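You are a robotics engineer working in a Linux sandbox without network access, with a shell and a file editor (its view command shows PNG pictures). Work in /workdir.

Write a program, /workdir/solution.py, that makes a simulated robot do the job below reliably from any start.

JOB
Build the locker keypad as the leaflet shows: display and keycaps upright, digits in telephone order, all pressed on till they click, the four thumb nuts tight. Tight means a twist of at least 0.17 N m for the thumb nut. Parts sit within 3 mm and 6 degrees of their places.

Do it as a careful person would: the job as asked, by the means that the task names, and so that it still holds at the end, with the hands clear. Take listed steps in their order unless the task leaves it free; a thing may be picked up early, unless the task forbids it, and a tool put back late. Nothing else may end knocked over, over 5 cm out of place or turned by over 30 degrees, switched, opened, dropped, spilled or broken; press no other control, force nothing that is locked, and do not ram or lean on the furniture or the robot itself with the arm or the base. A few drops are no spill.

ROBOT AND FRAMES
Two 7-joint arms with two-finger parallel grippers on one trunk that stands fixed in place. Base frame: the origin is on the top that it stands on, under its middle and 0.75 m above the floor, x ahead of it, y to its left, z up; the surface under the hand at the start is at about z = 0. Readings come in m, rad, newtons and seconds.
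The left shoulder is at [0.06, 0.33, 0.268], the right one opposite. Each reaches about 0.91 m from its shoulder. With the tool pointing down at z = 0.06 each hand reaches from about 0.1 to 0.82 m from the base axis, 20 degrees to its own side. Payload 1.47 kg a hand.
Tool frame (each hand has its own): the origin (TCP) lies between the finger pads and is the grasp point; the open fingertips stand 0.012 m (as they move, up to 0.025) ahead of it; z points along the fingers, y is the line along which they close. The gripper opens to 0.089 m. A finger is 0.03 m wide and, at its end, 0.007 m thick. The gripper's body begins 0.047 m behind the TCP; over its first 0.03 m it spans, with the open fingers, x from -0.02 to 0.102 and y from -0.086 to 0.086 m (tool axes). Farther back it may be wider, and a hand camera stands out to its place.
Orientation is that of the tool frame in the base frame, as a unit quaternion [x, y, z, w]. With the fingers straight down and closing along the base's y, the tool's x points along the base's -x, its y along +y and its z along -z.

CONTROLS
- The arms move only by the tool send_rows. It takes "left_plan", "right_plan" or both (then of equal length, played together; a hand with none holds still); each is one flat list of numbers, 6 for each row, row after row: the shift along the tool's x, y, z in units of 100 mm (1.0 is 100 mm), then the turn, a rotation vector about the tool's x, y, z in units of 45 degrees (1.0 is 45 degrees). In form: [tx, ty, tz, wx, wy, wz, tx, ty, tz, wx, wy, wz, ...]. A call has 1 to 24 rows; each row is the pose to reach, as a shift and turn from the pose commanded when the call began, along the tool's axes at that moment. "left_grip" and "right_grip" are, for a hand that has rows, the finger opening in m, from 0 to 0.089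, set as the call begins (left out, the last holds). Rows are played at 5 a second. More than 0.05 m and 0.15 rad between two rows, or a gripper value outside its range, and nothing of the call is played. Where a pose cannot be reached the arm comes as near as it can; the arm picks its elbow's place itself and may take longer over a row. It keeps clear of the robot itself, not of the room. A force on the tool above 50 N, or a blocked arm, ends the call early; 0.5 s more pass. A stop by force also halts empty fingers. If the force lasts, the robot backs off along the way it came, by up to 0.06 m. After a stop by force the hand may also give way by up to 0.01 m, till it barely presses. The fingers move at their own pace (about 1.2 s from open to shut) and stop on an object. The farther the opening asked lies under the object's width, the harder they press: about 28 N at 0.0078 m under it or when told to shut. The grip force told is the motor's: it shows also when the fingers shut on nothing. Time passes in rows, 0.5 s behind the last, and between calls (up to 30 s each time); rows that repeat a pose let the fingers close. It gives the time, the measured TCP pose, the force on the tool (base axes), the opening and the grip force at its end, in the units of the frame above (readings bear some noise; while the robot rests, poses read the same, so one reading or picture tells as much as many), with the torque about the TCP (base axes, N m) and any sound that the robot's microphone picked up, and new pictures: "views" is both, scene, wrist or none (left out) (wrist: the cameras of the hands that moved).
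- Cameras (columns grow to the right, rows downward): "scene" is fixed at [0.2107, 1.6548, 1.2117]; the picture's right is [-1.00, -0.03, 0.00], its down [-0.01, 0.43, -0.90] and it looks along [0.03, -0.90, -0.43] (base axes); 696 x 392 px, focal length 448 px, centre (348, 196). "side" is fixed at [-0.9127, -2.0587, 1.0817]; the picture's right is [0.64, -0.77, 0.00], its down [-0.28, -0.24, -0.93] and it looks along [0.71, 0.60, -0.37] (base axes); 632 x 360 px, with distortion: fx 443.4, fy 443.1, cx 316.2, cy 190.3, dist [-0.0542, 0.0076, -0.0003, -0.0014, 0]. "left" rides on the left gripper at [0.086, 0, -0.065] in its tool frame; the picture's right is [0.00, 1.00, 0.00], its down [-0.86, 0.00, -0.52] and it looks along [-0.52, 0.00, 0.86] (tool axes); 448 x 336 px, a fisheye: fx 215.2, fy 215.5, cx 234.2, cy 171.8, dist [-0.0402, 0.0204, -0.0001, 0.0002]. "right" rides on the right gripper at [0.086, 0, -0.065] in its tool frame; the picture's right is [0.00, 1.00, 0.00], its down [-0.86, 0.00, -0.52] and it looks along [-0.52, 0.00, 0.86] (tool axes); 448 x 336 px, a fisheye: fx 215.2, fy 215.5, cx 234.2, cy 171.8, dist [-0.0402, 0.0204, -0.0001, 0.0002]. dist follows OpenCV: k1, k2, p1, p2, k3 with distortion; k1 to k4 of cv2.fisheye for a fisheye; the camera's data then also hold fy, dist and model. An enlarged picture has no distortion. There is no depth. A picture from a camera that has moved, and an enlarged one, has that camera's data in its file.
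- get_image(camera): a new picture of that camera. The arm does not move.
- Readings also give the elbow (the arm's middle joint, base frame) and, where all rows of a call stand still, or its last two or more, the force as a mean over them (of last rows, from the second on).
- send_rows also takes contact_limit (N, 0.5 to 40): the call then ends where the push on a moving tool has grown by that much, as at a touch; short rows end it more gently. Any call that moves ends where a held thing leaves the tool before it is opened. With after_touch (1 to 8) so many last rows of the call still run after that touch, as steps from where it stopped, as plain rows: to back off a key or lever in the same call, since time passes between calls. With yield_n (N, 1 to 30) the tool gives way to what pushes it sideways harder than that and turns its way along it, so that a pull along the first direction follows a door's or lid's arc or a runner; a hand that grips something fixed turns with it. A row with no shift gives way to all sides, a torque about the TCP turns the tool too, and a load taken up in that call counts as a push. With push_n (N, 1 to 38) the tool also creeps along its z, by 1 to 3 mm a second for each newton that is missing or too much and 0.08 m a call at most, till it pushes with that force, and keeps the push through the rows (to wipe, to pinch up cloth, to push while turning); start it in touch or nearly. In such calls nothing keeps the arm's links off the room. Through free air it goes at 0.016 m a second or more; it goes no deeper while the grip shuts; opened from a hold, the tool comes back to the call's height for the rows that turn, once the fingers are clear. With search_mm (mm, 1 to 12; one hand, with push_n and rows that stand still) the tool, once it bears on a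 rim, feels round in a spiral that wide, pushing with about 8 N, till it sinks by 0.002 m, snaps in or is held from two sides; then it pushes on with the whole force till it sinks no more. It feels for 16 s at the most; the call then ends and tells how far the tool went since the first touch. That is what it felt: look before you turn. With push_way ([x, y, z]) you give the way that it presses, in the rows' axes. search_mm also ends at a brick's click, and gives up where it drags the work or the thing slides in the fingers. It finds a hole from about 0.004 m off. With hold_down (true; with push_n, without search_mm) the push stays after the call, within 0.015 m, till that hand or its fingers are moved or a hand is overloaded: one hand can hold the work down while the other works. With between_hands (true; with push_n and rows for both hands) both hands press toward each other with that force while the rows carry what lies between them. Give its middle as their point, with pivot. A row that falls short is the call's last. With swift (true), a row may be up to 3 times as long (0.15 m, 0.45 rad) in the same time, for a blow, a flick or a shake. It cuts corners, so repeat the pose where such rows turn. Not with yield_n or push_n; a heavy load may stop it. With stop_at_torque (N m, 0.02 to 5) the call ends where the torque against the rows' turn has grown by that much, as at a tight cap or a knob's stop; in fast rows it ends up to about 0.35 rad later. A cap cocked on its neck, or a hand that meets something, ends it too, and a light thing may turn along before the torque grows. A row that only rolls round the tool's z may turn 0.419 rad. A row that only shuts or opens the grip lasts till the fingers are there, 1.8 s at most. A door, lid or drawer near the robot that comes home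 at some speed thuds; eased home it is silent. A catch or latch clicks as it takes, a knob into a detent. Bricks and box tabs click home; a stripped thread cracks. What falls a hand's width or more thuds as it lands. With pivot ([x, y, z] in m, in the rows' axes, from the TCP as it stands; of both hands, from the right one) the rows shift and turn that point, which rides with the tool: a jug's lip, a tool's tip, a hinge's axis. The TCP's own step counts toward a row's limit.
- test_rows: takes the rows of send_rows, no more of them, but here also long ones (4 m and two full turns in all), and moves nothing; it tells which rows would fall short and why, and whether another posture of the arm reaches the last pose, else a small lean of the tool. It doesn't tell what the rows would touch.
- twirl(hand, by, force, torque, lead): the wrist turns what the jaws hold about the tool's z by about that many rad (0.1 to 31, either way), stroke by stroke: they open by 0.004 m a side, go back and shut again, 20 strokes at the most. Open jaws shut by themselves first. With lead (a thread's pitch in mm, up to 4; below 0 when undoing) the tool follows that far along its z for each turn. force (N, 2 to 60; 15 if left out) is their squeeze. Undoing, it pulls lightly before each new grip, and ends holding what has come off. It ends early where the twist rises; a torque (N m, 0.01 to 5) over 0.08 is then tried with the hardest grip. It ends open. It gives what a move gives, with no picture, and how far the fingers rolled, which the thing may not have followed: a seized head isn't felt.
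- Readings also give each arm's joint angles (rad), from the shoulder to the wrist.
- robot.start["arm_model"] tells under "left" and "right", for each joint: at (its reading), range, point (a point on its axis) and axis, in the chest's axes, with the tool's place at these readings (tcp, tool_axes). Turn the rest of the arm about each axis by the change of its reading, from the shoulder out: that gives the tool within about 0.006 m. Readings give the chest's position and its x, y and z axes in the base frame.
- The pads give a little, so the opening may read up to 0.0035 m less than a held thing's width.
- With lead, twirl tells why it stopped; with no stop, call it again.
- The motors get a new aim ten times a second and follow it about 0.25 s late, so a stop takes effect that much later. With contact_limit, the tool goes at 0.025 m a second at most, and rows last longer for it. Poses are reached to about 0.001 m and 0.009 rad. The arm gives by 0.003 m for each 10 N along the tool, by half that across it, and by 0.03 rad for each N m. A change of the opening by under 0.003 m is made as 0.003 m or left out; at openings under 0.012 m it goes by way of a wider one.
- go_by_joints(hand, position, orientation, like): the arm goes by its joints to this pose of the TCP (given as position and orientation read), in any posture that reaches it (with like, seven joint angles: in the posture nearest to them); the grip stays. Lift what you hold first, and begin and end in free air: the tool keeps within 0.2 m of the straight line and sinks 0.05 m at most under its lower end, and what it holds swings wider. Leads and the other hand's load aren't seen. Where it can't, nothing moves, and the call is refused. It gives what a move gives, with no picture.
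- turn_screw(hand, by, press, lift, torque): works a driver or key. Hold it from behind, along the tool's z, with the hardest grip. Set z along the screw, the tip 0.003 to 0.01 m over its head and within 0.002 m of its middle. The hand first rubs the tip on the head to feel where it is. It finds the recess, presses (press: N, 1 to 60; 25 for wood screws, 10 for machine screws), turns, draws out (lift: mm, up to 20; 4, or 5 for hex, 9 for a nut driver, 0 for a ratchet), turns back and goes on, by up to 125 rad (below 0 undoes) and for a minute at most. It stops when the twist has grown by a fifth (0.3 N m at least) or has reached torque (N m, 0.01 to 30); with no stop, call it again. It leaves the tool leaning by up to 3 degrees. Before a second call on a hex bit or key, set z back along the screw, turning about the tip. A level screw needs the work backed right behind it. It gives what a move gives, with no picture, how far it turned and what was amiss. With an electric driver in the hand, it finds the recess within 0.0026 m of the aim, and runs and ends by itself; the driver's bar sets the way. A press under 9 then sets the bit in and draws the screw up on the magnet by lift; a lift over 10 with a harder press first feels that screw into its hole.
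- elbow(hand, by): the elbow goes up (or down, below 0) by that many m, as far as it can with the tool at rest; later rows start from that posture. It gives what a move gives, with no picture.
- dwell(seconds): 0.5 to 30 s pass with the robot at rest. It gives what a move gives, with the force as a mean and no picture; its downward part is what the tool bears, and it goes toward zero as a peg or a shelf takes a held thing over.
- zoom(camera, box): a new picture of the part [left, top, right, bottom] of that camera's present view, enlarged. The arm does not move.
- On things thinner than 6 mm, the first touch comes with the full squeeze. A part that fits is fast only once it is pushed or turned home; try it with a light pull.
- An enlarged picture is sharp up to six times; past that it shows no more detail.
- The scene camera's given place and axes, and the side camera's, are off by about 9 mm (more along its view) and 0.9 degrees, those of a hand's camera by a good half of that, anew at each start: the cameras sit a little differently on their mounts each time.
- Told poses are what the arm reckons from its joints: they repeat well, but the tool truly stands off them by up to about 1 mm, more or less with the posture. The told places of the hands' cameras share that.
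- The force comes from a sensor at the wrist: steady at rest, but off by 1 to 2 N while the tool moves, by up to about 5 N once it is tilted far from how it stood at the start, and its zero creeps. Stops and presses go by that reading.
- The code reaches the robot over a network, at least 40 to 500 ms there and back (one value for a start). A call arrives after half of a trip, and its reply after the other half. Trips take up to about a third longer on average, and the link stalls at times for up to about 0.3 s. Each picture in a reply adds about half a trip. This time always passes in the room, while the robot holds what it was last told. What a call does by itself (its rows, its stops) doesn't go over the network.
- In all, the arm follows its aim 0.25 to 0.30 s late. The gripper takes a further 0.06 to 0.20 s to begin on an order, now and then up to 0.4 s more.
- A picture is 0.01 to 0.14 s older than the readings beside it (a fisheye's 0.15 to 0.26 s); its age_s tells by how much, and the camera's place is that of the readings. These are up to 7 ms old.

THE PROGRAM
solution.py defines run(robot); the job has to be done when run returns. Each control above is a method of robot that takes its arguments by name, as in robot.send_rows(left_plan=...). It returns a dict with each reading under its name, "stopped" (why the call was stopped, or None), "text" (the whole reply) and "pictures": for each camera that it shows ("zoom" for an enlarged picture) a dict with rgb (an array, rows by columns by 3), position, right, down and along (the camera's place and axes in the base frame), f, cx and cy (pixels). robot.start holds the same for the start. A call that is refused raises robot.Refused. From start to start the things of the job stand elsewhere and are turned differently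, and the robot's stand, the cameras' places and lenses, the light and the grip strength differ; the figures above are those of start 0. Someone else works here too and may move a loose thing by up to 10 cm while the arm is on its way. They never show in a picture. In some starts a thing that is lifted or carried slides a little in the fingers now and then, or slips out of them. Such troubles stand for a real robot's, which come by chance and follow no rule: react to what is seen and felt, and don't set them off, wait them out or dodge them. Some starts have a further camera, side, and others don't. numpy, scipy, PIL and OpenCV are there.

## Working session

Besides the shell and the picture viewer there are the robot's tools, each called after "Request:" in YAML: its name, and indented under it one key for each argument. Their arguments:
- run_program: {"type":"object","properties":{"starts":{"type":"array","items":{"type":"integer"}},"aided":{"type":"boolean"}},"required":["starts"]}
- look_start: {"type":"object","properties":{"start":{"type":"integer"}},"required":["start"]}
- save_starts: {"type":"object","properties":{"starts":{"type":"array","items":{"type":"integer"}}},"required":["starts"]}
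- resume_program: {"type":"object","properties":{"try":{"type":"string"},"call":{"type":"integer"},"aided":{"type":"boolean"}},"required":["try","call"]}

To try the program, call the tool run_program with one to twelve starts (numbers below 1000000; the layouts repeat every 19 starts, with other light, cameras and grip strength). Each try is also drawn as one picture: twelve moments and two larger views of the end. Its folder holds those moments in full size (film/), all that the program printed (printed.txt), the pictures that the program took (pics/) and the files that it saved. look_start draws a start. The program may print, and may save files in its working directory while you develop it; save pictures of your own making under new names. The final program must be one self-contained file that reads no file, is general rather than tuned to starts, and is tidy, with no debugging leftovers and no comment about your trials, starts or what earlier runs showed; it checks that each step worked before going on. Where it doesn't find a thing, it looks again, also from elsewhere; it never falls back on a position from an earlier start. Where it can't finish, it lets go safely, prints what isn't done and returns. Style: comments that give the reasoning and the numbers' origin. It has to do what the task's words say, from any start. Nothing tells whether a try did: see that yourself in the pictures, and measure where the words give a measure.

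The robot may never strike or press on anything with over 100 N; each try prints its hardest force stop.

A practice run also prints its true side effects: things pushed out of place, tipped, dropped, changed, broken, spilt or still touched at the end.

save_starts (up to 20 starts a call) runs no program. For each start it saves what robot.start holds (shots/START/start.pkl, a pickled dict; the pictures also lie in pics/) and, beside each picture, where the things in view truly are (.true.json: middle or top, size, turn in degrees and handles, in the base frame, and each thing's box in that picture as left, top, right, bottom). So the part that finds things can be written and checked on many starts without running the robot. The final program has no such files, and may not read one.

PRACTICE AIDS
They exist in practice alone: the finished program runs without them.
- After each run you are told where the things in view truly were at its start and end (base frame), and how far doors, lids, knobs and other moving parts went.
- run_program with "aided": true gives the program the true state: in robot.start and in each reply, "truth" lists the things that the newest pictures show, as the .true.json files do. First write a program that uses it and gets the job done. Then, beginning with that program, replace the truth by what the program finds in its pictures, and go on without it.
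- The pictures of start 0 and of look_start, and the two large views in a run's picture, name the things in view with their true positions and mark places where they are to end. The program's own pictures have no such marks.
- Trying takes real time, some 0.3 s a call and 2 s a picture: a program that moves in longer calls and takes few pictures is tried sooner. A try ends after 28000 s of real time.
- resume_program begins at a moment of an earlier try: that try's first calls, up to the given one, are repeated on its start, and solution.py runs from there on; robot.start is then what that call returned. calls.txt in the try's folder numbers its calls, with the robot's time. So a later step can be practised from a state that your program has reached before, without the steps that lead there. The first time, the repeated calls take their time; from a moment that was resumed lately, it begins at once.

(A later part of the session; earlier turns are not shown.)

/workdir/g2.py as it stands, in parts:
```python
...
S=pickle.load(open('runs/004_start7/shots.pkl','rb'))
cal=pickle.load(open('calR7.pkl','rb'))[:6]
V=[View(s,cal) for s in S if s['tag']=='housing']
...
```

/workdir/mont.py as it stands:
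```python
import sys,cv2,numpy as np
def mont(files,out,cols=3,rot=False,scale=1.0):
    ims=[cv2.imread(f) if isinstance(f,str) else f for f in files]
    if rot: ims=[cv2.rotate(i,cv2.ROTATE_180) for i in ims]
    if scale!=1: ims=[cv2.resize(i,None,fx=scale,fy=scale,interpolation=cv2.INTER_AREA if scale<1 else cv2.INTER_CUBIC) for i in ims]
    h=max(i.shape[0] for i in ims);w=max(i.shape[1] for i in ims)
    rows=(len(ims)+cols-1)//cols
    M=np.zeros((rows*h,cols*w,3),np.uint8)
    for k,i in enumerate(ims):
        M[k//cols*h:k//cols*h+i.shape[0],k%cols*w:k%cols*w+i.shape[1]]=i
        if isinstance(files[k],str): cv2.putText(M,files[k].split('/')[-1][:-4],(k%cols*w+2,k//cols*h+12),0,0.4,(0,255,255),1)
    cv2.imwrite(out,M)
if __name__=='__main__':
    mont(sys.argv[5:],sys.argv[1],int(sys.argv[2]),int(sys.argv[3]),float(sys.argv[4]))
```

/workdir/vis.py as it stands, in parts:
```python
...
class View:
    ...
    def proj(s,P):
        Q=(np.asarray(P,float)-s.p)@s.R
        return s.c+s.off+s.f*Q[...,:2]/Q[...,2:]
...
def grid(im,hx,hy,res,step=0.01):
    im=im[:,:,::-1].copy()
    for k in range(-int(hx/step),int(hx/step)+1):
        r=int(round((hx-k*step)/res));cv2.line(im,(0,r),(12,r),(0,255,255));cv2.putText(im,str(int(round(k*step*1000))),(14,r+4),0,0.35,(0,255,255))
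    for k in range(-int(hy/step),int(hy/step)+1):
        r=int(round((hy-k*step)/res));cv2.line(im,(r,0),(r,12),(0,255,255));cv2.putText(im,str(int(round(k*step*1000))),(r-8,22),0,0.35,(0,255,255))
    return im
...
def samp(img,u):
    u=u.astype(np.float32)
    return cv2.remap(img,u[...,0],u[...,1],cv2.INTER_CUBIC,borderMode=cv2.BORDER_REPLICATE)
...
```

Request:
run_program:
  starts: [7]

```text
start 7: the program ran to its end; ended at 67 s after 167 calls; force stops 0; side effects: none; picture: runs/008_start7/film.png
truly, at the start (base frame, m): grey keypad housing middle [0.37, -0.02, 0.032], turned -90.0 degrees; green circuit board middle [0.36, -0.21, 0.025], turned -90.0 degrees; front plate middle [0.37, 0.215, 0.035], turned -90.0 degrees; display middle [0.404, 0.376, 0.021], turned 80.0 degrees; thumb nut middle [0.301, 0.403, 0.02], turned -160.0 degrees; thumb nut middle [0.322, 0.349, 0.02], turned 109.0 degrees; thumb nut middle [0.162, 0.221, 0.008], turned -110.0 degrees; thumb nut middle [0.175, 0.354, 0.008], turned -17.0 degrees; one keycap middle [0.489, -0.361, 0.02], turned -79.0 degrees; two keycap middle [0.179, -0.377, 0.008], turned 95.0 degrees; three keycap middle [0.422, -0.489, 0.008], turned 154.0 degrees; four keycap middle [0.207, -0.44, 0.02], turned -169.0 degrees; five keycap middle [0.414, -0.325, 0.02], turned -113.0 degrees; six keycap middle [0.307, -0.335, 0.02], turned 162.0 degrees; seven keycap middle [0.207, -0.32, 0.02], turned -127.0 degrees; eight keycap middle [0.566, -0.325, 0.02], turned -151.0 degrees
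truly, at the end (base frame, m): grey keypad housing middle [0.37, -0.02, 0.032], turned -90.0 degrees; green circuit board middle [0.36, -0.21, 0.025], turned -90.0 degrees; front plate middle [0.37, 0.215, 0.035], turned -90.0 degrees; display middle [0.404, 0.376, 0.021], turned 80.0 degrees; thumb nut middle [0.301, 0.403, 0.02], turned -160.0 degrees; thumb nut middle [0.322, 0.349, 0.02], turned 109.0 degrees; thumb nut middle [0.162, 0.221, 0.008], turned -110.0 degrees; thumb nut middle [0.175, 0.354, 0.008], turned -17.0 degrees; one keycap middle [0.489, -0.361, 0.02], turned -79.0 degrees; two keycap middle [0.179, -0.377, 0.008], turned 95.0 degrees; three keycap middle [0.422, -0.489, 0.008], turned 154.0 degrees; four keycap middle [0.207, -0.44, 0.02], turned -169.0 degrees; five keycap middle [0.414, -0.325, 0.02], turned -113.0 degrees; six keycap middle [0.307, -0.335, 0.02], turned 162.0 degrees; seven keycap middle [0.207, -0.32, 0.02], turned -127.0 degrees; eight keycap middle [0.566, -0.325, 0.02], turned -151.0 degrees
| 30 OK
[0.162, 0.25] 135  | 15 OK | 22 OK | 30 OK
[0.162, 0.25] 157  | 15 OK | 22 OK | 30 OK
[0.162, 0.25] 180  | 15 OK | 22 OK | 30 OK
[0.162, 0.25] 202  | 15 4 the robot's body 0.02 0.0 | 22 OK | 30 OK
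[0.162, 0.25] 225  | 15 3, 4 the robot's body 0.012 0.0 | 22 3, 4 the robot's body 0.011 0.0 | 30 3, 4 the robot's body 0.004 0.0
[0.2, 0.33] 135  | 15 OK | 22 OK | 30 OK
[0.2, 0.33] 157  | 15 OK | 22 OK | 30 OK
[0.2, 0.33] 180  | 15 OK | 22 OK | 30 OK
[0.2, 0.33] 202  | 15 OK | 22 OK | 30 OK
[0.2, 0.33] 225  | 15 OK | 22 OK | 30 OK
[0.175, 0.33] 45  | 30 3, 4 the robot's body 0.007 0.0 OTHER | 45 3, 4 the robot's body 0.009 0.0 OTHER | 60 3, 4 the robot's body 0.007 0.0 OTHER
[0.175, 0.33] 22  | 30 3, 4 the robot's body 0.007 0.0 | 45 3, 4 the robot's body 0.005 0.0 OTHER | 60 3, 4 the robot's body 0.005 0.0 OTHER
[0.175, 0.33] 0  | 30 3, 4 the robot's body 0.006 0.0 | 45 OK | 60 OK
[0.175, 0.33] -22  | 30 3, 4 the robot's body 0.003 0.0 | 45 3, 4 the robot's body 0.004 0.0 OTHER | 60 3, 4 the robot's body 0.005 0.0 OTHER
[0.162, 0.41] 45  | 30 OK | 45 OK | 60 OK
[0.162, 0.41] 22  | 30 OK | 45 OK | 60 OK
[0.162, 0.41] 0  | 30 OK | 45 OK | 60 OK
[0.162, 0.41] -22  | 30 OK | 45 OK | 60 OK
[0.162, 0.25] 45  | 30 3, 4 the robot's body 0.004 0.0 | 45 4 the robot's body 0.04 0.0 | 60 4 the robot's body 0.047 0.0
[0.162, 0.25] 22  | 30 OK | 45 OK | 60 OK
[0.162, 0.25] 0  | 30 OK | 45 OK | 60 OK
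[0.162, 0.25] -22  | 30 OK | 45 OK | 60 OK
[0.2, 0.33] 45  | 30 OK | 45 OK | 60 OK
[0.2, 0.33] 22  | 30 OK | 45 OK | 60 OK
[0.2, 0.33] 0  | 30 OK | 45 OK | 60 OK
[0.2, 0.33] -22  | 30 OK | 45 OK | 60 OK
[0.175, 0.33] 315  | 30 3, 4 the robot's body 0.011 0.0 OTHER | 45 3, 4 the robot's body 0.009 0.0 OTHER | 60 3, 4 the robot's body 0.008 0.0
[0.175, 0.33] 338  | 30 3, 4 the robot's body 0.004 0.0 | 45 3, 4 the robot's body 0.004 0.0 OTHER | 60 3, 4 the robot's body 0.005 0.0 OTHER
[0.175, 0.33] 360  | 30 3, 4 the robot's body 0.003 0.0 | 45 OK | 60 OK
[0.162, 0.41] 315  | 30 3, 4 the robot's body 0.011 0.0 | 45 4 the robot's body 0.04 0.0 | 60 4 the robot's body 0.047 0.0
[0.162, 0.41] 338  | 30 OK | 45 OK | 60 OK
[0.162, 0.41] 360  | 30 OK | 45 OK | 60 OK
[0.162, 0.25] 315  | 30 OK | 45 OK | 60 OK
[0.162, 0.25] 338  | 30 OK | 45 OK | 60 OK
[0.162, 0.25] 360  | 30 3, 4 the robot's body 0.034 0.0 OTHER | 45 3 the robot's body 0.028 0.0 OTHER | 60 OK
[0.2, 0.33] 315  | 30 OK | 45 OK | 60 OK
[0.2, 0.33] 338  | 30 OK | 45 OK | 60 OK
[0.2, 0.33] 360  | 30 OK | 45 OK | 60 OK
```

```bash
cd /workdir; head -n 40 runs/008_start7/printed.txt | cut -c1-200;  cd runs/008_start7/pics;  python3 ../../../mont.py ../../../v/a.png 3 0 1 $(ls *zoom.png)
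```

```text
t: 11.2
left_position: [0.35, 0.25, 0.2501]
left_orientation: [-0.707, 0.707, 0.002, -0.001]
left_wrist_force: [0.2, 0.1, 0.1]
left_mean force: [0.23, -0.01, 0.15]
left_moment: [-0.02, 0.03, 0.0]
left_opening: 0.0361
left_grip_force: 0.0
left_joint angles: [0.302, -0.602, -0.026, 2.515, -0.017, 1.232, -1.285]
left_elbow: [-0.057, 0.368, 0.539]
right_position: [0.3502, -0.0797, 0.4003]
right_orientation: [0.501, 0.501, 0.498, -0.499]
right_wrist_force: [0.8, 0.2, -0.3]
right_mean force: [0.89, 0.36, -0.1]
right_moment: [0.08, -0.05, 0.05]
right_opening: 0.0888
right_grip_force: 0.1
right_joint angles: [1.501, -1.41, -1.035, 2.77, 0.459, 0.391, -1.466]
right_elbow: [0.085, -0.6172, 0.341]
right joints allow a turn about the tool's z of: [5.061, -2.618]
chest position: [-0.0, 0.0001, 0.268]
chest axes: [[1.0, 0.0, 0.0], [0.0, 1.0, 0.0], [0.0, 0.0, 1.0]]
head pan, tilt: [-0.155, 1.058]
[0.175, 0.33] 135  | 15 3, 4 the robot's body 0.006 0.0 OTHER | 22 3, 4 the robot's body 0.005 0.0 OTHER | 30 3, 4 the robot's body 0.007 0.0 OTHER
[0.175, 0.33] 157  | 15 OK | 22 OK | 30 4 the robot's body 0.053 0.0 OTHER
[0.175, 0.33] 180  | 15 OK | 22 OK | 30 OK
[0.175, 0.33] 202  | 15 OK | 22 OK | 30 4 the robot's body 0.052 0.0 OTHER
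[0.175, 0.33] 225  | 15 3, 4 the robot's body 0.01 0.0 OTHER | 22 3, 4 the robot's body 0.005 0.0 OTHER | 30 3, 4 the robot's body 0.007 0.0 OTHER
[0.162, 0.41] 135  | 15 3, 4 the robot's body 0.018 0.0 | 22 3, 4 the robot's body 0.012 0.0 | 30 3, 4 the robot's body 0.007 0.0
[0.162, 0.41] 157  | 15 4 the robot's body 0.021 0.0 | 22 OK | 30 OK
[0.162, 0.41] 180  | 15 OK | 22 OK | 30 OK
[0.162, 0.41] 202  | 15 OK | 22 OK | 30 OK
[0.162, 0.41] 225  | 15 OK | 22 OK | 30 OK
[0.162, 0.25] 135  | 15 OK | 22 OK | 30 OK
[0.162, 0.25] 157  | 15 OK | 22 OK | 30 OK
[0.162, 0.25] 180  | 15 OK | 22 OK | 30 OK
[0.162, 0.25] 202  | 15 4 the robot's body 0.02 0.0 | 22 OK | 30 OK
[0.162, 0.25] 225  | 15 3, 4 the robot's body 0.012 0.0 | 22 3, 4 the robot's body 0.011 0.0 | 30 3, 4 the robot's body 0.004 0.0
[0.2, 0.33] 135  | 15 OK | 22 OK | 30 OK
[0.2, 0.33] 157  | 15 OK | 22 OK | 30 OK
```

View /workdir/v/a.png

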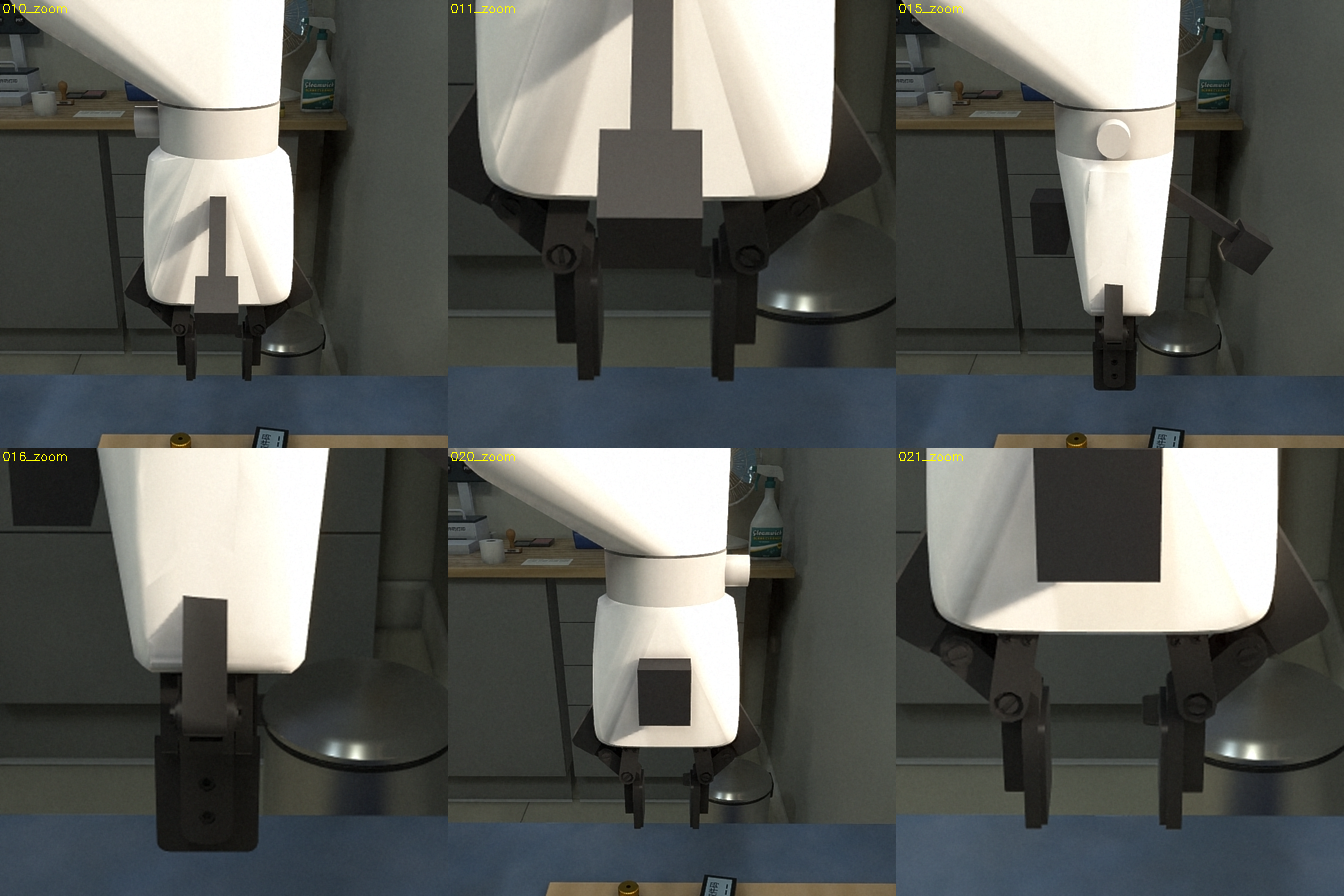

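```bash
cd /workdir; cat > g3.py <<'E'
from vis import *
from mont import mont
S=pickle.load(open('runs/008_start7/shots.pkl','rb'))
cal=pickle.load(open('calR7.pkl','rb'))[:6]
ims=[]
for i,ax,res,ha,z0,z1 in ((0,1,.0004,.1,-.2,.04),(2,0,.0004,.12,-.2,.04),(5,1,.0002,.08,-.08,.04)):
    v=View(S[i],cal);p,R=S[i]['L']
    Z,A=np.meshgrid(np.arange(z0,z1,res),np.arange(-ha,ha,res),indexing='ij')
    P=p+Z[...,None]*R[:,2]+A[...,None]*R[:,ax]
    im=samp(v.rgb,v.proj(P));im=(255*(im/255.)**0.6).astype(np.uint8)[:,:,::-1].copy()
    for z in np.arange(z0,z1,.01):
        r=int(round((z-z0)/res));cv2.line(im,(0,r),(im.shape[1],r),(0,200,200) if abs(z)<1e-4 else (90,90,0));cv2.putText(im,'%d'%round(z*1000),(0,r),0,.35,(0,255,255))
    for a in np.arange(-ha,ha,.01):
        r=int(round((a+ha)/res));cv2.line(im,(r,0),(r,im.shape[0]),(90,90,0));cv2.putText(im,'%d'%round(a*1000),(r,10),0,.3,(0,255,255))
    ims.append(im)
cv2.imwrite('v/a.png',np.hstack([i[:600] for i in ims]))
E
python3 g3.py
```

```text
(no output)
```

View /workdir/v/a.png

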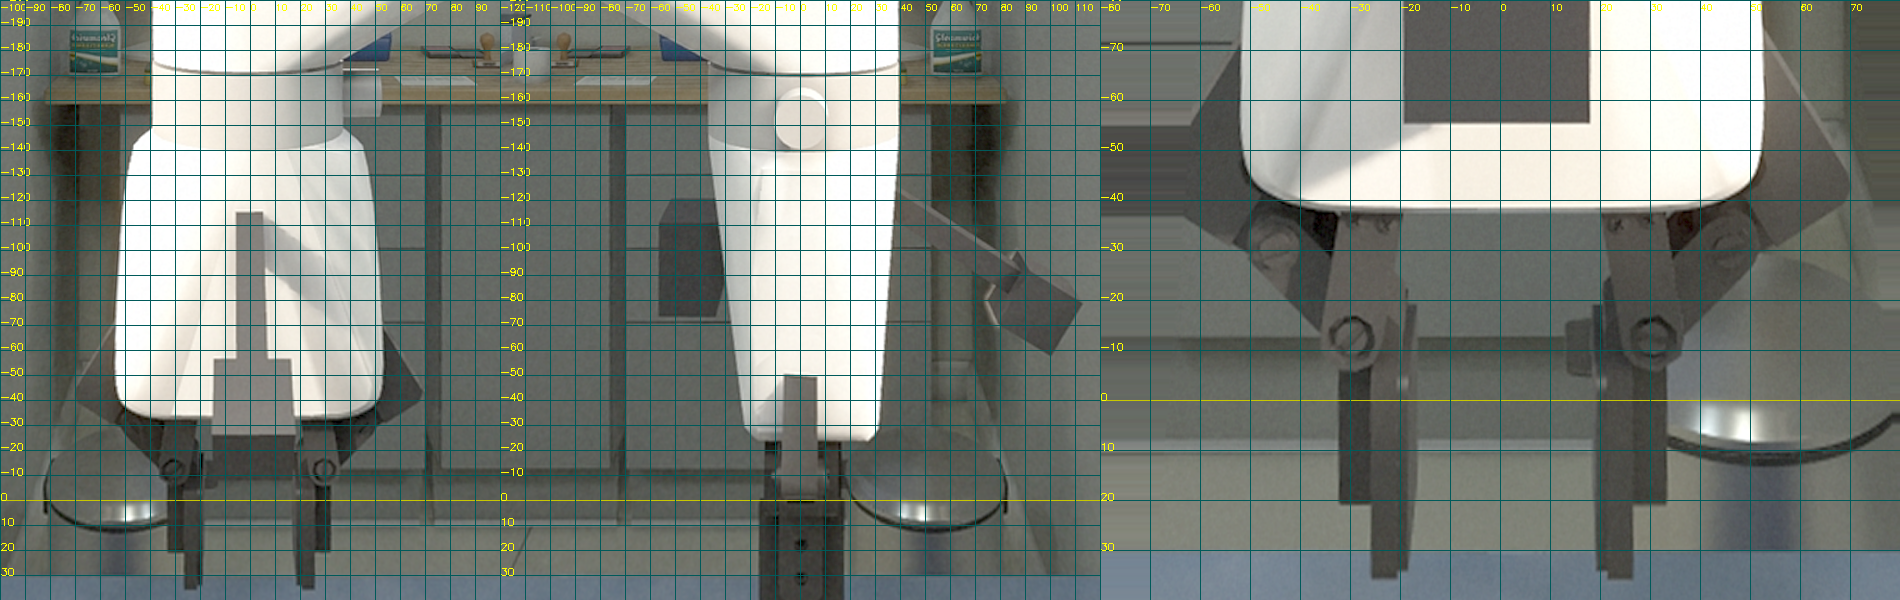

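```bash
cd /workdir; cat > g4.py <<'E'
from vis import *
import json
from scipy.optimize import minimize
cal=pickle.load(open('calL7.pkl','rb'))[:6]
def ld(f,cal=cal):
    d=json.load(open(f+'.json'));d['rgb']=cv2.imread(f+'.png')[:,:,::-1].copy();return View(d,cal)
A=ld('runs/002_start7/pics/002_zoom');B=ld('runs/003_start7/pics/017_zoom');C=ld('runs/003_start7/pics/010_zoom');D=ld('runs/003_start7/pics/006_zoom')
def warp(v,x0,a,s0,s1,y0,y1,res=0.001):
    S_,Y=np.meshgrid(np.arange(s1,s0,-res),np.arange(y1,y0,-res),indexing='ij')
    P=np.stack([x0+S_*np.sin(a),Y,0.012+S_*np.cos(a)],-1);return samp(v.rgb,v.proj(P))
def ncc(a,b):
    a=a.mean(2);b=b.mean(2);a=a-ndi.gaussian_filter(a,8);b=b-ndi.gaussian_filter(b,8);return (a*b).sum()/np.sqrt((a*a).sum()*(b*b).sum()+1e-9)
def f(x):return -ncc(warp(A,*x,0.0,0.06,-.09,.05),warp(B,*x,0.0,0.06,-.09,.05))-ncc(warp(A,*x,0.17,0.27,-.02,.08),warp(D,*x,0.17,0.27,-.02,.08))
b=min((f((x,a)),x,a) for x in np.arange(.52,.6,.004) for a in np.arange(.3,.9,.03));print(b)
o=minimize(f,b[1:],method='Nelder-Mead',options=dict(initial_simplex=[b[1:],(b[1]+.002,b[2]),(b[1],b[2]+.02)]));print(o.x,o.fun)
im=warp(A,*o.x,-.02,.4,-.3,.3,0.0006)
cv2.imwrite('v/a.png',grid(im,.21,.3,.0006,0.02))
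E
python3 g4.py
```

```text
(np.float64(-1.5924447697155013), np.float64(0.532), np.float64(0.5399999999999998))
[0.53301221 0.5449743 ] -1.6431694184319228
```

View /workdir/v/a.png

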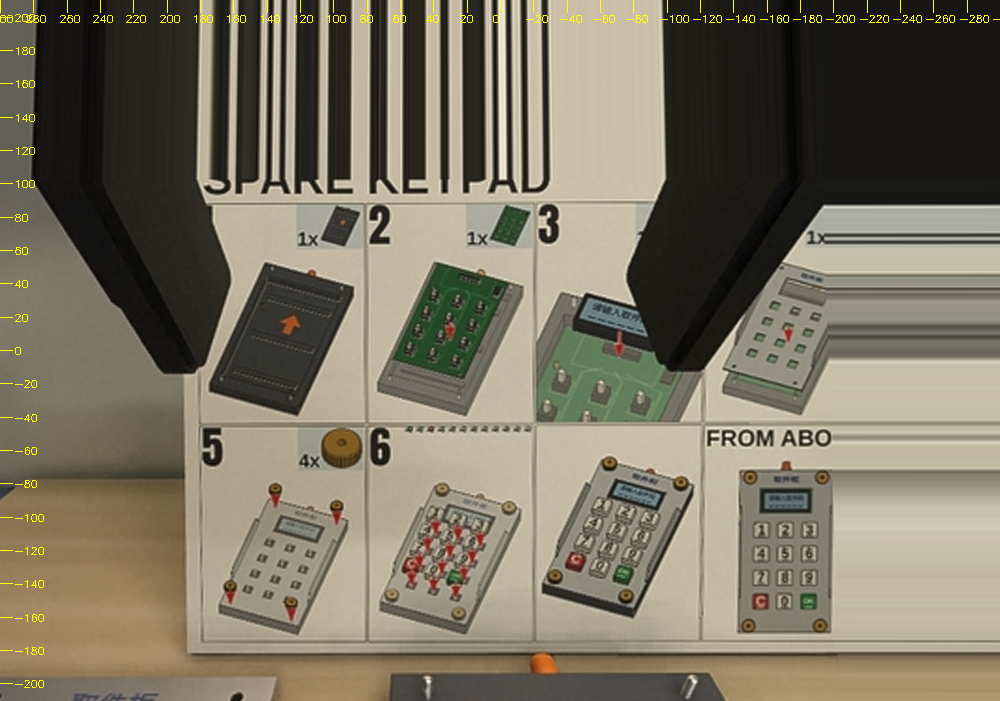

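```bash
mkdir -p /workdir/src; cd /workdir; cat > src/a_base.py <<'E'
import itertools
import re

import cv2
import numpy as np
from scipy import ndimage
from scipy.optimize import least_squares
from scipy.spatial.transform import Rotation

MM = 1e-3
DEG = np.pi / 180
X, Y, Z = np.eye(3)


class Trouble(Exception):
    """A step has failed in a way that calls for a new look and a new attempt."""


# ---------------------------------------------------------------- geometry

def unit(v):
    return v / np.maximum(np.linalg.norm(v, axis=-1, keepdims=True), 1e-12)


def turn(rotvec):
    return Rotation.from_rotvec(np.asarray(rotvec, float)).as_matrix()


def rotvec(matrix):
    return Rotation.from_matrix(matrix).as_rotvec()


def wrap(angle):
    return (angle + np.pi) % (2 * np.pi) - np.pi


def swing(a, b):
    """The shortest turn that takes the unit vector a to b, as a rotation vector."""
    axis = np.cross(a, b)
    return unit(axis) * np.arctan2(np.linalg.norm(axis), a @ b)


class Pose:
    """A place p and an orientation R; a @ b chains two poses."""

    def __init__(self, p=(0, 0, 0), R=np.eye(3)):
        self.p, self.R = np.array(p, float), np.array(R, float)

    def __matmul__(self, other):
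        return Pose(self.apply(other.p), self.R @ other.R)

    def apply(self, points):
        return np.asarray(points, float) @ self.R.T + self.p

    def inverse(self):
        return Pose(-self.R.T @ self.p, self.R.T)

    def shifted(self, by):
        return Pose(self.p + by, self.R)

    @property
    def yaw(self):
        return np.arctan2(self.R[1, 0] - self.R[0, 1], self.R[0, 0] + self.R[1, 1])

    @property
    def tilt(self):
        return np.arccos(np.clip(self.R[2, 2], -1, 1))


def flat(x, y, z, yaw=0.0):
    return Pose((x, y, z), turn(yaw * Z))


def gap(a, b):
    """Distance and angle between two poses."""
    return np.linalg.norm(a.p - b.p), np.linalg.norm(rotvec(a.R.T @ b.R))


FINGERS_DOWN = np.diag([-1.0, 1.0, -1.0])


def down(yaw, lean=0.0):
    """Tool orientation with the fingers down. At yaw 0 the camera is on the -x side;
    a positive lean turns about the closing line and lowers the camera."""
    return turn(yaw * Z) @ turn(-lean * Y) @ FINGERS_DOWN


def lean_and_yaw(R):
    """Splits a tool orientation into a turn off the vertical and a yaw as in down()."""
    lean = swing(-Z, R[:, 2])
    return lean, Pose(R=turn(-lean) @ R @ FINGERS_DOWN).yaw


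class Box:
    """A solid block, given by two opposite corners in the frame of a pose."""

    def __init__(self, low, high, pose=Pose()):
        self.low, self.high, self.pose = np.minimum(low, high), np.maximum(low, high), pose

    def moved(self, pose):
        return Box(self.low, self.high, pose @ self.pose)

    def distance(self, points):
        """How far the points are from the block; negative inside."""
        q = (points - self.pose.p) @ self.pose.R
        d = np.maximum(self.low - q, q - self.high)
        return np.linalg.norm(np.maximum(d, 0), axis=-1) + np.minimum(d.max(-1), 0)

    def hides(self, points, eye, shrink=0.4 * MM):
        """Which points the block covers as seen from the eye (slab test)."""
        q = (points - self.pose.p) @ self.pose.R
        d = (eye - points) @ self.pose.R
        d = np.where(abs(d) < 1e-9, 1e-9, d)
        a, b = (self.low + shrink - q) / d, (self.high - shrink - q) / d
        enter, leave = np.minimum(a, b).max(-1), np.maximum(a, b).min(-1)
        return (leave > np.maximum(enter, 0)) & (enter < 1)

    def skin(self, step):
        """Points on the block's surface, no more than step apart."""
        axes = [np.linspace(a, b, int(np.ceil((b - a) / step)) + 1) for a, b in zip(self.low, self.high)]
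        q = np.stack(np.meshgrid(*axes), -1).reshape(-1, 3)
        return self.pose.apply(q[(np.isclose(q, self.low) | np.isclose(q, self.high)).any(1)])


def block(x, y, z):
    """A Box from three ranges in mm."""
    low, high = np.array([x, y, z], float).T * MM
    return Box(low, high)
E
cat > src/b_parts.py <<'E'


# ---------------------------------------------------------------- the parts
# Sizes are in mm, as measured on the parts with the hand cameras. Each part's x points to
# the top of the keypad, its y to the left and its z out of its face.

def line(a, b, count, margin=0.15):
    """Points along an edge, each with the edge's direction."""
    a, b = np.array(a, float) * MM, np.array(b, float) * MM
    along = np.linspace(margin, 1 - margin, count)[:, None]
    return np.c_[a + along * (b - a), np.tile(unit(b - a), (count, 1))]


def outline(corners, z, step, margin=0.15):
    ends = zip(corners, corners[1:] + corners[:1])
    return np.vstack([line((*a, z), (*b, z), max(2, round(np.hypot(*np.subtract(a, b)) / step)), margin)
                      for a, b in ends])


def rectangle(x, y, z, half_x, half_y, step, margin=0.15):
    return outline([(x + half_x, y - half_y), (x + half_x, y + half_y),
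                    (x - half_x, y + half_y), (x - half_x, y - half_y)], z, step, margin)


def circle(x, y, z, radius, count):
    a = np.arange(count) * 2 * np.pi / count
    return np.c_[np.c_[x + radius * np.cos(a), y + radius * np.sin(a), np.full(count, z)] * MM,
                 -np.sin(a), np.cos(a), np.zeros(count)]


class Shape:
    """What the camera should see of a part: sharp edges, thin bright lines, and the blocks
    that hide them and that the hand has to keep clear of."""

    def __init__(self, name, edges, solids, lines=()):
        self.name, self.solids = name, solids
        self.points = np.vstack([*edges, *lines])
        self.thin = np.arange(len(self.points)) >= sum(map(len, edges))

    def seen_from(self, eye):
        """Edge points and directions in the part's frame, and which are thin lines."""
        shown = ~hidden(self.points[:, :3], eye, self.solids)
        return self.points[shown], self.thin[shown]


def hidden(points, eye, solids):
    covered = np.zeros(points.shape[:-1], bool)
    for solid in solids:
        covered |= solid.hides(points, eye)
    return covered


KEY_ORDER = "123456789C0K"  # K is the green OK key
KEY_PLACES = [(40 - 44 * row, 44 - 44 * column) for row in range(4) for column in range(3)]
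STUD_PLACES = [(137, 66), (137, -66), (-137, 66), (-137, -66)]
CORNERS = [(1, 1), (1, -1), (-1, 1), (-1, -1)]

# The housing's origin is the middle of its underside.
HOUSING = Shape(
    "housing",
    [rectangle(0, 0, 26, 149.7, 84.7, 8, 0.03), rectangle(0, 0, 26, 124, 72, 8, 0.03),
     outline([(22.5, -7.1), (22.5, 7.1), (45, 7.1), (45, 20.3), (67.8, 0), (45, -20.3), (45, -7.1)], 6.3, 2.5),
     *[rectangle(x, 0, 11.7, 4.8, 59.6, 12) for x in (-90, 0, 90)]],
    [block((-150, 150), (72 * s, 85 * s), (0, 26)) for s in (1, -1)]
    + [block((124 * s, 150 * s), (-85, 85), (0, 26)) for s in (1, -1)]
    + [block((-150, 150), (-85, 85), (0, 6)), block((150, 166), (-9, 9), (4, 22))]
    + [block((x - 3, x + 3), (y - 3, y + 3), (26, 41)) for x, y in STUD_PLACES])

# The board's origin is the middle of its upper face.
BOARD = Shape(
    "circuit board",
    [rectangle(0, 0, 0, 120, 68, 7, 0.03), rectangle(102, 0, 7, 3.9, 20, 5),
     *[rectangle(x, y, 23.7, 2.9, 2.9, 3, 0.33) for x, y in KEY_PLACES],
     *[rectangle(x, y, 10, 7.75, 7.75, 7, 0.3) for x, y in KEY_PLACES]],
    [block((-120, 120), (-68, 68), (-2, 0)), block((98, 106), (-20, 20), (0, 7))]
    + [block((x - 8, x + 8), (y - 8, y + 8), (0, 10)) for x, y in KEY_PLACES]
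    + [block((x - 3, x + 3), (y - 3, y + 3), (10, 24)) for x, y in KEY_PLACES],
    [rectangle(94.1, 0, 0, 21.1, 45.9, 8), *[rectangle(x, y, 0, 10.4, 10.4, 7, 0.25) for x, y in KEY_PLACES]])

# The plate's origin is the middle of its upper face; a flange stands on each long side.
PLATE = Shape(
    "front plate",
    [rectangle(0, 0, 0, 149.8, 84.7, 8, 0.03), rectangle(94, 0, 0, 22.7, 47.6, 6),
     *[rectangle(x, y, 0, 9.1, 9.1, 6, 0.25) for x, y in KEY_PLACES],
     *[circle(x, y, 0, 3.3, 8) for x, y in STUD_PLACES]],
    [block((-150, 150), (-85, 85), (-2.5, 0))] + [block((-85, 85), (82.5 * s, 85 * s), (0, 27.5)) for s in (1, -1)])
E
cat > src/c_vision.py <<'E'


# ---------------------------------------------------------------- pictures

class View:
    """An enlarged (distortion-free) picture with the camera's corrected pose."""

    def __init__(self, picture, mount, tool, opening):
        self.rgb = picture["rgb"]
        self.image = self.rgb.astype(np.float32)
        self.f = picture["f"]
        self.centre = np.array([picture["cx"], picture["cy"]]) - 0.5  # told from the pixels' corner
        axes = np.c_[picture["right"], picture["down"], picture["along"]]
        self.told = Pose(picture["position"], Rotation.from_matrix(axes).as_matrix())
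        self.camera = self.told @ mount
        self.tool, self.opening = tool, opening
        self.fingers = [solid.moved(tool) for solid in gripper(opening, camera=False)]

    def project(self, points):
        q = (points - self.camera.p) @ self.camera.R
        return self.centre + self.f * q[..., :2] / np.maximum(q[..., 2:], 1e-3)

    def ray(self, pixel):
        return unit(self.camera.R @ np.r_[(pixel - self.centre) / self.f, 1])

    def inside(self, pixels, margin=3):
        return ((pixels > margin) & (pixels < len(self.image) - 1 - margin)).all(-1)

    def sample(self, pixels, image=None):
        pixels = pixels.astype(np.float32)
        return cv2.remap(self.image if image is None else image, pixels[..., 0], pixels[..., 1],
                         cv2.INTER_CUBIC, borderMode=cv2.BORDER_REPLICATE)


def find_edges(view, points, directions, thin, reach):
    """Looks across each expected edge for the real one, up to reach pixels away.
    Gives the found pixels, the edges' normals and their contrast (0 where none was found)."""
    at = view.project(points)
    along = unit(view.project(points + 0.1 * MM * directions) - at)
    normal = np.c_[-along[:, 1], along[:, 0]]
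    steps = np.arange(-reach - 2, reach + 2.01, 0.25)
    across = at[:, None] + steps[:, None] * normal[:, None]
    profile = sum(view.sample(across + side * along[:, None]) for side in (-1.2, 0, 1.2)) / 3
    # Grey levels per pixel: the colour's slope for an edge, the brightness's bend for a line.
    response = 4 * np.linalg.norm(ndimage.gaussian_filter1d(profile, 3, axis=1, order=1), axis=2)
    response[thin] = -32 * ndimage.gaussian_filter1d(profile[thin].mean(2), 3, axis=1, order=2)
    before, here, after = response[:, :-2], response[:, 1:-1], response[:, 2:]
    peaks = (here >= before) & (here > after) & (abs(steps[1:-1]) <= reach) & (here > 2)
    merit = peaks * np.sqrt(abs(here)) * np.exp(-(steps[1:-1] / reach) ** 2)
    best = np.arange(len(at)), merit.argmax(1)
    a, b, c = before[best], here[best], after[best]
    offset = steps[1:-1][best[1]] + np.clip(0.125 * (a - c) / np.minimum(a - 2 * b + c, -1e-6), -0.25, 0.25)
    return at + offset[:, None] * normal, normal, np.where(merit[best] > 0, b, 0)


def visible_edges(shape, pose, view, blockers):
    """The shape's edge points that this view shows, in the base frame."""
    edges, thin = shape.seen_from(pose.inverse().apply(view.camera.p))
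    points, directions = pose.apply(edges[:, :3]), edges[:, 3:] @ pose.R.T
    shown = view.inside(view.project(points)) & ~hidden(points, view.camera.p, [*blockers, *view.fingers])
    return points[shown], directions[shown], thin[shown]


def fit(shape, pose, views, reaches, freedom, axes=np.eye(3), blockers=(), prior=None):
    """Moves a pose till the shape's edges lie on those in the views (Gauss-Newton, with
    the edges sought anew within each of the shrinking reaches, in pixels).

    freedom tells how far (m, rad, along and about the axes) the pose may be off the prior.
    Gives the pose and the share of the visible edge points that were found on their place.
    """
    prior = prior or pose
    stiffness = np.kron(np.eye(2), axes.T) / np.array(freedom)[:, None]
    share = 0.0
    for reach in reaches:
        matches, expected = [], 0
        for view in views:
            points, directions, thin = visible_edges(shape, pose, view, blockers)
            expected += len(points)
            if len(points):
                pixels, normals, contrast = find_edges(view, points, directions, thin, reach)
                ok = contrast > 0
                matches.append((view, pose.inverse().apply(points[ok]), pixels[ok], normals[ok], contrast[ok]))
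        if sum(len(match[1]) for match in matches) < 8:
            return pose, 0.0
        for _ in range(4):
            rows = [stiffness]
            errors = [stiffness @ np.r_[pose.p - prior.p, rotvec(pose.R @ prior.R.T)]]
            on_place = 0
            for view, local, pixels, normals, contrast in matches:
                points = pose.apply(local)
                q = (points - view.camera.p) @ view.camera.R
                error = ((view.project(points) - pixels) * normals).sum(1)
                slope = np.c_[normals, -(normals * q[:, :2]).sum(1) / q[:, 2]] * view.f / q[:, 2:] @ view.camera.R.T
                # Cauchy weights; faint edges count less, and neighbours share their errors.
                weight = 0.5 * np.sqrt(np.minimum(contrast / 10, 1) / (1 + (error / (0.3 * reach)) ** 2))
                rows.append(np.c_[slope, np.cross(points - pose.p, slope)] * weight[:, None])
                errors.append(error * weight)
                on_place += (abs(error) < 0.6 + 0.25 * MM * view.f / q[:, 2]).sum()
            step = np.linalg.lstsq(np.vstack(rows), -np.concatenate(errors), rcond=None)[0]
            pose = Pose(pose.p + step[:3], turn(step[3:]) @ pose.R)
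        share = on_place / max(expected, 20)
    return pose, share
E
cat > src/d_arm.py <<'E'


# ---------------------------------------------------------------- the arms

CAMERA = Pose((0.086, 0, -0.065), turn(-np.arctan2(0.5165, 0.8563) * Y) @ turn(90 * DEG * Z))
FULLY_OPEN = 0.089


def tip_length(opening):
    """How far the fingertips stand ahead of the TCP; the linkage draws them back as it opens."""
    return np.interp(opening, [0, 0.028, 0.04, 0.06, 0.089], [0.0248, 0.0246, 0.0237, 0.0206, 0.012])


def gripper(opening, camera=True):
    """The hand as blocks in the tool frame: per side the pad, its backing and two steps of
    the linkage; then the body, and the camera with its bracket and counterweight."""
    h, t = opening / 2 / MM, tip_length(opening) / MM
    solids = [block((-24, 34), (-54, 54), (-150, -46))]
    for s in (1, -1):
        solids += [block((-15, 15), (s * h, s * (h + 7)), (t - 52, t)),
                   block((-9, 9), (s * h, s * (h + 14)), (t - 40, t - 9)),
                   block((-14, 14), (s * h, s * (h + 28)), (t - 56, t - 36)),
                   block((-14, 14), (s * h, s * min(h + 52, 86)), (-80, t - 56))]
    if camera:
        solids += [block((72, 110), (-16, 16), (-102, -57)), block((-56, 75), (-19, 19), (-132, -77)),
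                   block((-42, 42), (-52, 52), (-260, -150))]
    return solids


class Arm:
    """One arm with its camera. All moves are given in the base frame and sent relative to
    the measured pose, so that repeating a move corrects what is left of its error."""

    def __init__(self, robot, name, readings):
        self.robot, self.name, self.readings = robot, name, readings
        self.side = 1 if name == "left" else -1
        chest = Pose(readings["chest position"], np.array(readings["chest axes"]).T)
        self.shoulder = chest.apply(robot.start["arm_model"][name]["point"][0])
        self.lens = robot.start["pictures"][name]
        self.mount = Pose()

    def read(self, what):
        return self.readings[f"{self.name}_{what}"]

    @property
    def pose(self):
        return Pose(self.read("position"), Rotation.from_quat(self.read("orientation")).as_matrix())

    @property
    def opening(self):
        return self.read("opening")

    def call(self, control, **arguments):
        reply = getattr(self.robot, control)(**arguments)
        self.readings.update(reply)
        return reply

    def rows(self, poses):
        back = self.pose.inverse()
        steps = [back @ pose for pose in poses]
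        return [float(v) for step in steps for v in np.r_[step.p / 0.1, rotvec(step.R) / (45 * DEG)]]

    def play(self, poses, grip=None, **options):
        if grip is not None:
            options[f"{self.name}_grip"] = float(grip)
        return self.call("send_rows", **{f"{self.name}_plan": self.rows(poses)}, **options)

    def twist(self, pose):
        """The last joint's angle at this pose with the elbow upright, give or take full turns."""
        offset = pose.p - self.shoulder
        return wrap(self.side * (lean_and_yaw(pose.R)[1] - np.arctan2(offset[1], offset[0])) - np.pi)

    def route(self, goals, stride=0.04, stride_angle=0.13):
        """Rows through the goals: straight lines that bend round the arm's own column, with
        the yaw turning the way that keeps the last joint inside its +-175 degrees."""
        here, poses = self.pose, []
        joint = self.read("joint angles")[6]
        twist = joint + wrap(self.twist(here) - joint)
        for goal in goals:
            # The elbow can swing to lend the joint some 0.3 rad, which spares a full turn.
            new_twist = twist + wrap(self.twist(goal) - twist)
            if abs(new_twist) > np.pi + 0.3:
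                new_twist = wrap(new_twist)
            (lean, yaw), (new_lean, new_yaw) = lean_and_yaw(here.R), lean_and_yaw(goal.R)
            a, b = (here.p - self.shoulder)[:2], (goal.p - self.shoulder)[:2]
            rough = self.side * (new_twist - twist) + np.arctan2(b[1], b[0]) - np.arctan2(a[1], a[0])
            spin = rough + wrap(new_yaw - yaw - rough)
            s = np.linspace(0, 1, 50)
            path = here.p + s[:, None] * (goal.p - here.p)
            offsets = (path - self.shoulder)[:, :2]
            least = np.interp(s, [0, 0.3, 0.7, 1], np.minimum(0.26, np.linalg.norm([a, a, b, b], axis=1)))
            path[:, :2] += unit(offsets) * np.maximum(least - np.linalg.norm(offsets, axis=1), 0)[:, None]
            length = 49 * np.linalg.norm(np.diff(path, axis=0), axis=1).max()
            angle = np.hypot(spin, np.linalg.norm(new_lean - lean)) + 0.5 * abs(spin) * np.linalg.norm(new_lean - lean)
            count = max(1, int(np.ceil(max(length / stride, angle / stride_angle))))
            for f in np.arange(1, count + 1) / count:
                poses.append(Pose([np.interp(f, s, axis) for axis in path.T],
                                  turn(lean + f * (new_lean - lean)) @ down(yaw + f * spin)))
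            here, twist = goal, new_twist
        return poses

    def move(self, *goals, grip=None, stride=0.04, stride_angle=0.13):
        """Goes through the goals in free air."""
        poses = self.route(goals, stride, stride_angle)
        for first in range(0, len(poses), 24):
            reply = self.play(poses[first:first + 24], grip)
            if reply["stopped"]:
                raise Trouble(f"the {self.name} arm was {reply['stopped']}")
            if gap(self.pose, poses[first:first + 24][-1])[0] > 0.012:
                raise Trouble(f"the {self.name} arm fell short of its aim")

    def settle(self, goal, within=0.15 * MM, tries=5):
        """Corrects the pose till it is right; a single move leaves up to 1 mm."""
        for _ in range(tries):
            off, angle = gap(self.pose, goal)
            if off < within and angle < 0.004:
                break
            self.move(goal)

    def grip(self, opening):
        return self.play([self.pose], grip=opening)

    def look(self, target, half):
        """An enlarged picture that spans half (m) to each side of the target."""
        camera = self.pose @ CAMERA @ self.mount
        q = camera.inverse().apply(target)
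        off_axis = np.arctan2(np.hypot(*q[:2]), q[2])
        bend = 1 + sum(k * off_axis ** (2 * i + 2) for i, k in enumerate(self.lens["dist"]))
        middle = [self.lens["cx"], self.lens["cy"]] + self.lens["f"] * off_axis * bend * unit(q[:2])
        size = np.array(self.lens["rgb"].shape[1::-1])
        reach = np.clip(self.lens["f"] * np.arctan2(half, np.linalg.norm(q)), 24, size[1] / 2)
        middle = np.clip(middle, reach, size - reach)
        reply = self.robot.zoom(camera=self.name, box=[round(v) for v in np.r_[middle - reach, middle + reach]])
        return View(reply["pictures"]["zoom"], self.mount, self.pose, self.opening)

    def aimed(self, target, distance, yaw, slant, ahead=12 * DEG):
        """The tool pose from which the camera sees the target this far away and slant off the
        vertical. The line of sight runs 12 degrees off the tool's z, midway between the
        picture's upper edge and the fingers."""
        R = down(yaw, slant - ahead)
        return Pose(target - R @ (distance * np.array([-np.sin(ahead), 0, np.cos(ahead)]) + CAMERA.p), R)
E
cat > src/x_dbg.py <<'E'


import pickle as _pickle
np.set_printoptions(suppress=True, linewidth=170, precision=2)
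def ps(pose):
    lean = np.degrees(swing(Z, pose.R[:, 2]))
    return '(%.2f %.2f %.2f | yaw %.2f lean %.2f %.2f)' % (*(pose.p * 1000), np.degrees(pose.yaw), lean[0], lean[1])
def st(arm, reply, tag=''):
    extra = {k: v for k, v in reply.items() if not k.startswith(('left_', 'right_', 'chest', 'head', 'left j', 'right j', 'stopped in')) and k not in ('t', 'text', 'stopped', 'pictures', 'truth')}
    n = arm.name
    print(tag, 't', reply['t'], n, np.array(reply[n + '_position']) * 1000, 'F', reply.get(n + '_mean force', reply[n + '_wrist_force']), 'M', reply[n + '_moment'], 'open', reply[n + '_opening'], 'gf', reply[n + '_grip_force'], 'STOP ' + reply['stopped'][:90] if reply['stopped'] else '', extra or '')
_n = [0]
def overlay(view, items, tag='', scale=2):
    im = cv2.resize(view.rgb[:, :, ::-1], None, fx=scale, fy=scale, interpolation=cv2.INTER_CUBIC)
    for k, (shape, pose) in enumerate(items):
        pts = visible_edges(shape, pose, view, ())[0]
        for u in view.project(pts):
            cv2.circle(im, tuple(np.round(((u + .5) * scale - .5) * 16).astype(int)), 18, [(0, 0, 255), (255, 0, 255), (0, 255, 255)][k % 3], -1, cv2.LINE_AA, 4)
    cv2.putText(im, tag, (4, im.shape[0] - 6), 0, 0.6, (0, 255, 255), 1)
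    return im
def save(view, items, tag=''):
    _n[0] += 1
    cv2.imwrite('o%03d_%s.jpg' % (_n[0], tag), overlay(view, items, tag))
    dump(view, 'v%03d_%s.pkl' % (_n[0], tag))
def dump(view, name):
    _pickle.dump(dict(rgb=view.rgb, f=view.f, centre=view.centre, told=(view.told.p, view.told.R), camera=(view.camera.p, view.camera.R), tool=(view.tool.p, view.tool.R), opening=view.opening), open(name, 'wb'))
def load(name):
    d = _pickle.load(open(name, 'rb'))
    told, cam = Pose(*d['told']), Pose(*d['camera'])
    pic = dict(rgb=d['rgb'], f=d['f'], cx=d['centre'][0] + .5, cy=d['centre'][1] + .5, position=told.p, right=told.R[:, 0], down=told.R[:, 1], along=told.R[:, 2])
    return View(pic, told.inverse() @ cam, Pose(*d['tool']), d['opening'])
E
cat > src/x_seven.py <<'E'


def arms7(robot):
    readings = dict(robot.start)
    if 'arm_model' not in robot.start or 'left' not in robot.start['pictures']:
        s = _pickle.load(open('/workdir/shots/7/start.pkl', 'rb'))
        robot.start['arm_model'] = s['arm_model']; robot.start['pictures'] = s['pictures']
    L, R = Arm(robot, 'left', readings), Arm(robot, 'right', readings)
    L.mount = Pose(np.array([3.89, 1.65, 10.46]) * MM, turn(np.array([3.11, -0.16, 3.12]) * MM))
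    R.mount = Pose(np.array([5.43, -3.1, 5.11]) * MM, turn(np.array([1.04, -3.03, -4.06]) * MM))
    return L, R
FLAT = [5 * MM, 5 * MM, 1 * MM, 0.003, 0.003, 0.05]
FREE = [5 * MM] * 3 + [0.1] * 3
E
cat > exp.py <<'E'


def run(robot):
    L, R = arms7(robot)
    L.move(Pose((0.3, 0.45, 0.3), down(60 * DEG)))
    board = flat(0.36, -0.211, 0.0145); housing = flat(0.362, -0.0215, 0.0125)
    R.move(Pose((0.36, -0.21, 0.12), down(-90 * DEG)), grip=0.03)
    g = Pose(board.apply([-4 * MM, 0, 0.0248 + 0.002]), down(-180 * DEG))
    R.move(g.shifted(0.04 * Z))
    for k in range(4):
        R.move(g.shifted(0.04 * Z)); print('settle', (R.pose.p - g.p) * 1000, np.degrees(rotvec(R.pose.R @ g.R.T)))
    for d in (0.1, 0.1, 0.2, -0.2, 0.3, -0.3):
        p = R.pose; R.move(p.shifted(d * MM * (X + Y))); print('step', d, (R.pose.p - p.p) * 1000)
    v = R.look(board.apply([0.06, 0, 0]), 0.08)
    board, s = fit(BOARD, board, [v], (6, 4, 2, 1.5), FLAT); print(ps(board), s); save(v, [(BOARD, board)], 'board')
    g = Pose(board.apply([-4 * MM, 0, 0.0248 + 0.002]), down(board.yaw - 180 * DEG))
    R.settle(g.shifted(0.03 * Z))
    st(R, R.play(R.route([g], 0.004), contact_limit=5), 'down')
    st(R, R.grip(0.005), 'grip'); st(R, R.play([R.pose] * 3), 'grip')
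    held = R.pose.inverse() @ board
    R.move(g.shifted(0.05 * Z), stride=0.01); st(R, R.play([R.pose] * 3), 'lifted')
    v = R.look(R.pose.apply([0.04, 0, 0.025]), 0.08)
    b, s = fit(BOARD, R.pose @ held, [v], (6, 4, 2, 1.5), FREE); print('in hand', ps(R.pose @ held), ps(b), s); save(v, [(BOARD, b)], 'held')
    held = R.pose.inverse() @ b
    seat = housing @ Pose((0, 0, 0.014))
    R.move(seat.shifted(0.045 * Z) @ held.inverse(), stride=0.02)
    R.move(seat.shifted(0.025 * Z) @ held.inverse(), stride=0.02)
    v = R.look(R.pose.apply([0.05, 0, 0.025]), 0.14)
    b, s = fit(BOARD, R.pose @ held, [v], (6, 4, 2, 1.5), FREE); print('in hand', ps(R.pose @ held), ps(b), s)
    housing, s = fit(HOUSING, housing, [v], (4, 3, 2, 1.5), FLAT, blockers=[x.moved(b) for x in BOARD.solids]); print(ps(housing), s)
    save(v, [(BOARD, b), (HOUSING, housing)], 'over')
    held = R.pose.inverse() @ b; seat = housing @ Pose((0, 0, 0.014))
    R.settle(seat.shifted(0.016 * Z) @ held.inverse())
    st(R, R.play(R.route([seat.shifted(-0.003 * Z) @ held.inverse()], 0.001), contact_limit=5), 'down'); print(ps(R.pose @ held))
    st(R, R.play([R.pose] * 3), 'rest')
    st(R, R.grip(0.03), 'open')
    R.move(R.pose.shifted(0.06 * Z))
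    R.move(R.aimed(seat.p, 0.28, -150 * DEG, 10 * DEG)); v = R.look(seat.p, 0.17)
    b, s = fit(BOARD, seat, [v], (6, 4, 2, 1.5), FREE)
    housing, s2 = fit(HOUSING, housing, [v], (4, 3, 2, 1.5), FREE, blockers=[x.moved(b) for x in BOARD.solids]); print(ps(housing.inverse() @ b), s, s2)
    save(v, [(BOARD, b), (HOUSING, housing)], 'after')
E
cat > mk.sh <<'E'
#!/bin/bash
cd /workdir; cat src/[a-w]_*.py src/x_dbg.py src/x_seven.py ${1:-exp.py} > solution.py; python3 -c "import ast;ast.parse(open('solution.py').read())"
E
chmod +x mk.sh; ./mk.sh; python3 -c "
from solution import *
print(CAMERA.R)"
```

```text
[[ 0.   -0.86 -0.52]
 [ 1.    0.    0.  ]
 [ 0.   -0.52  0.86]]
```

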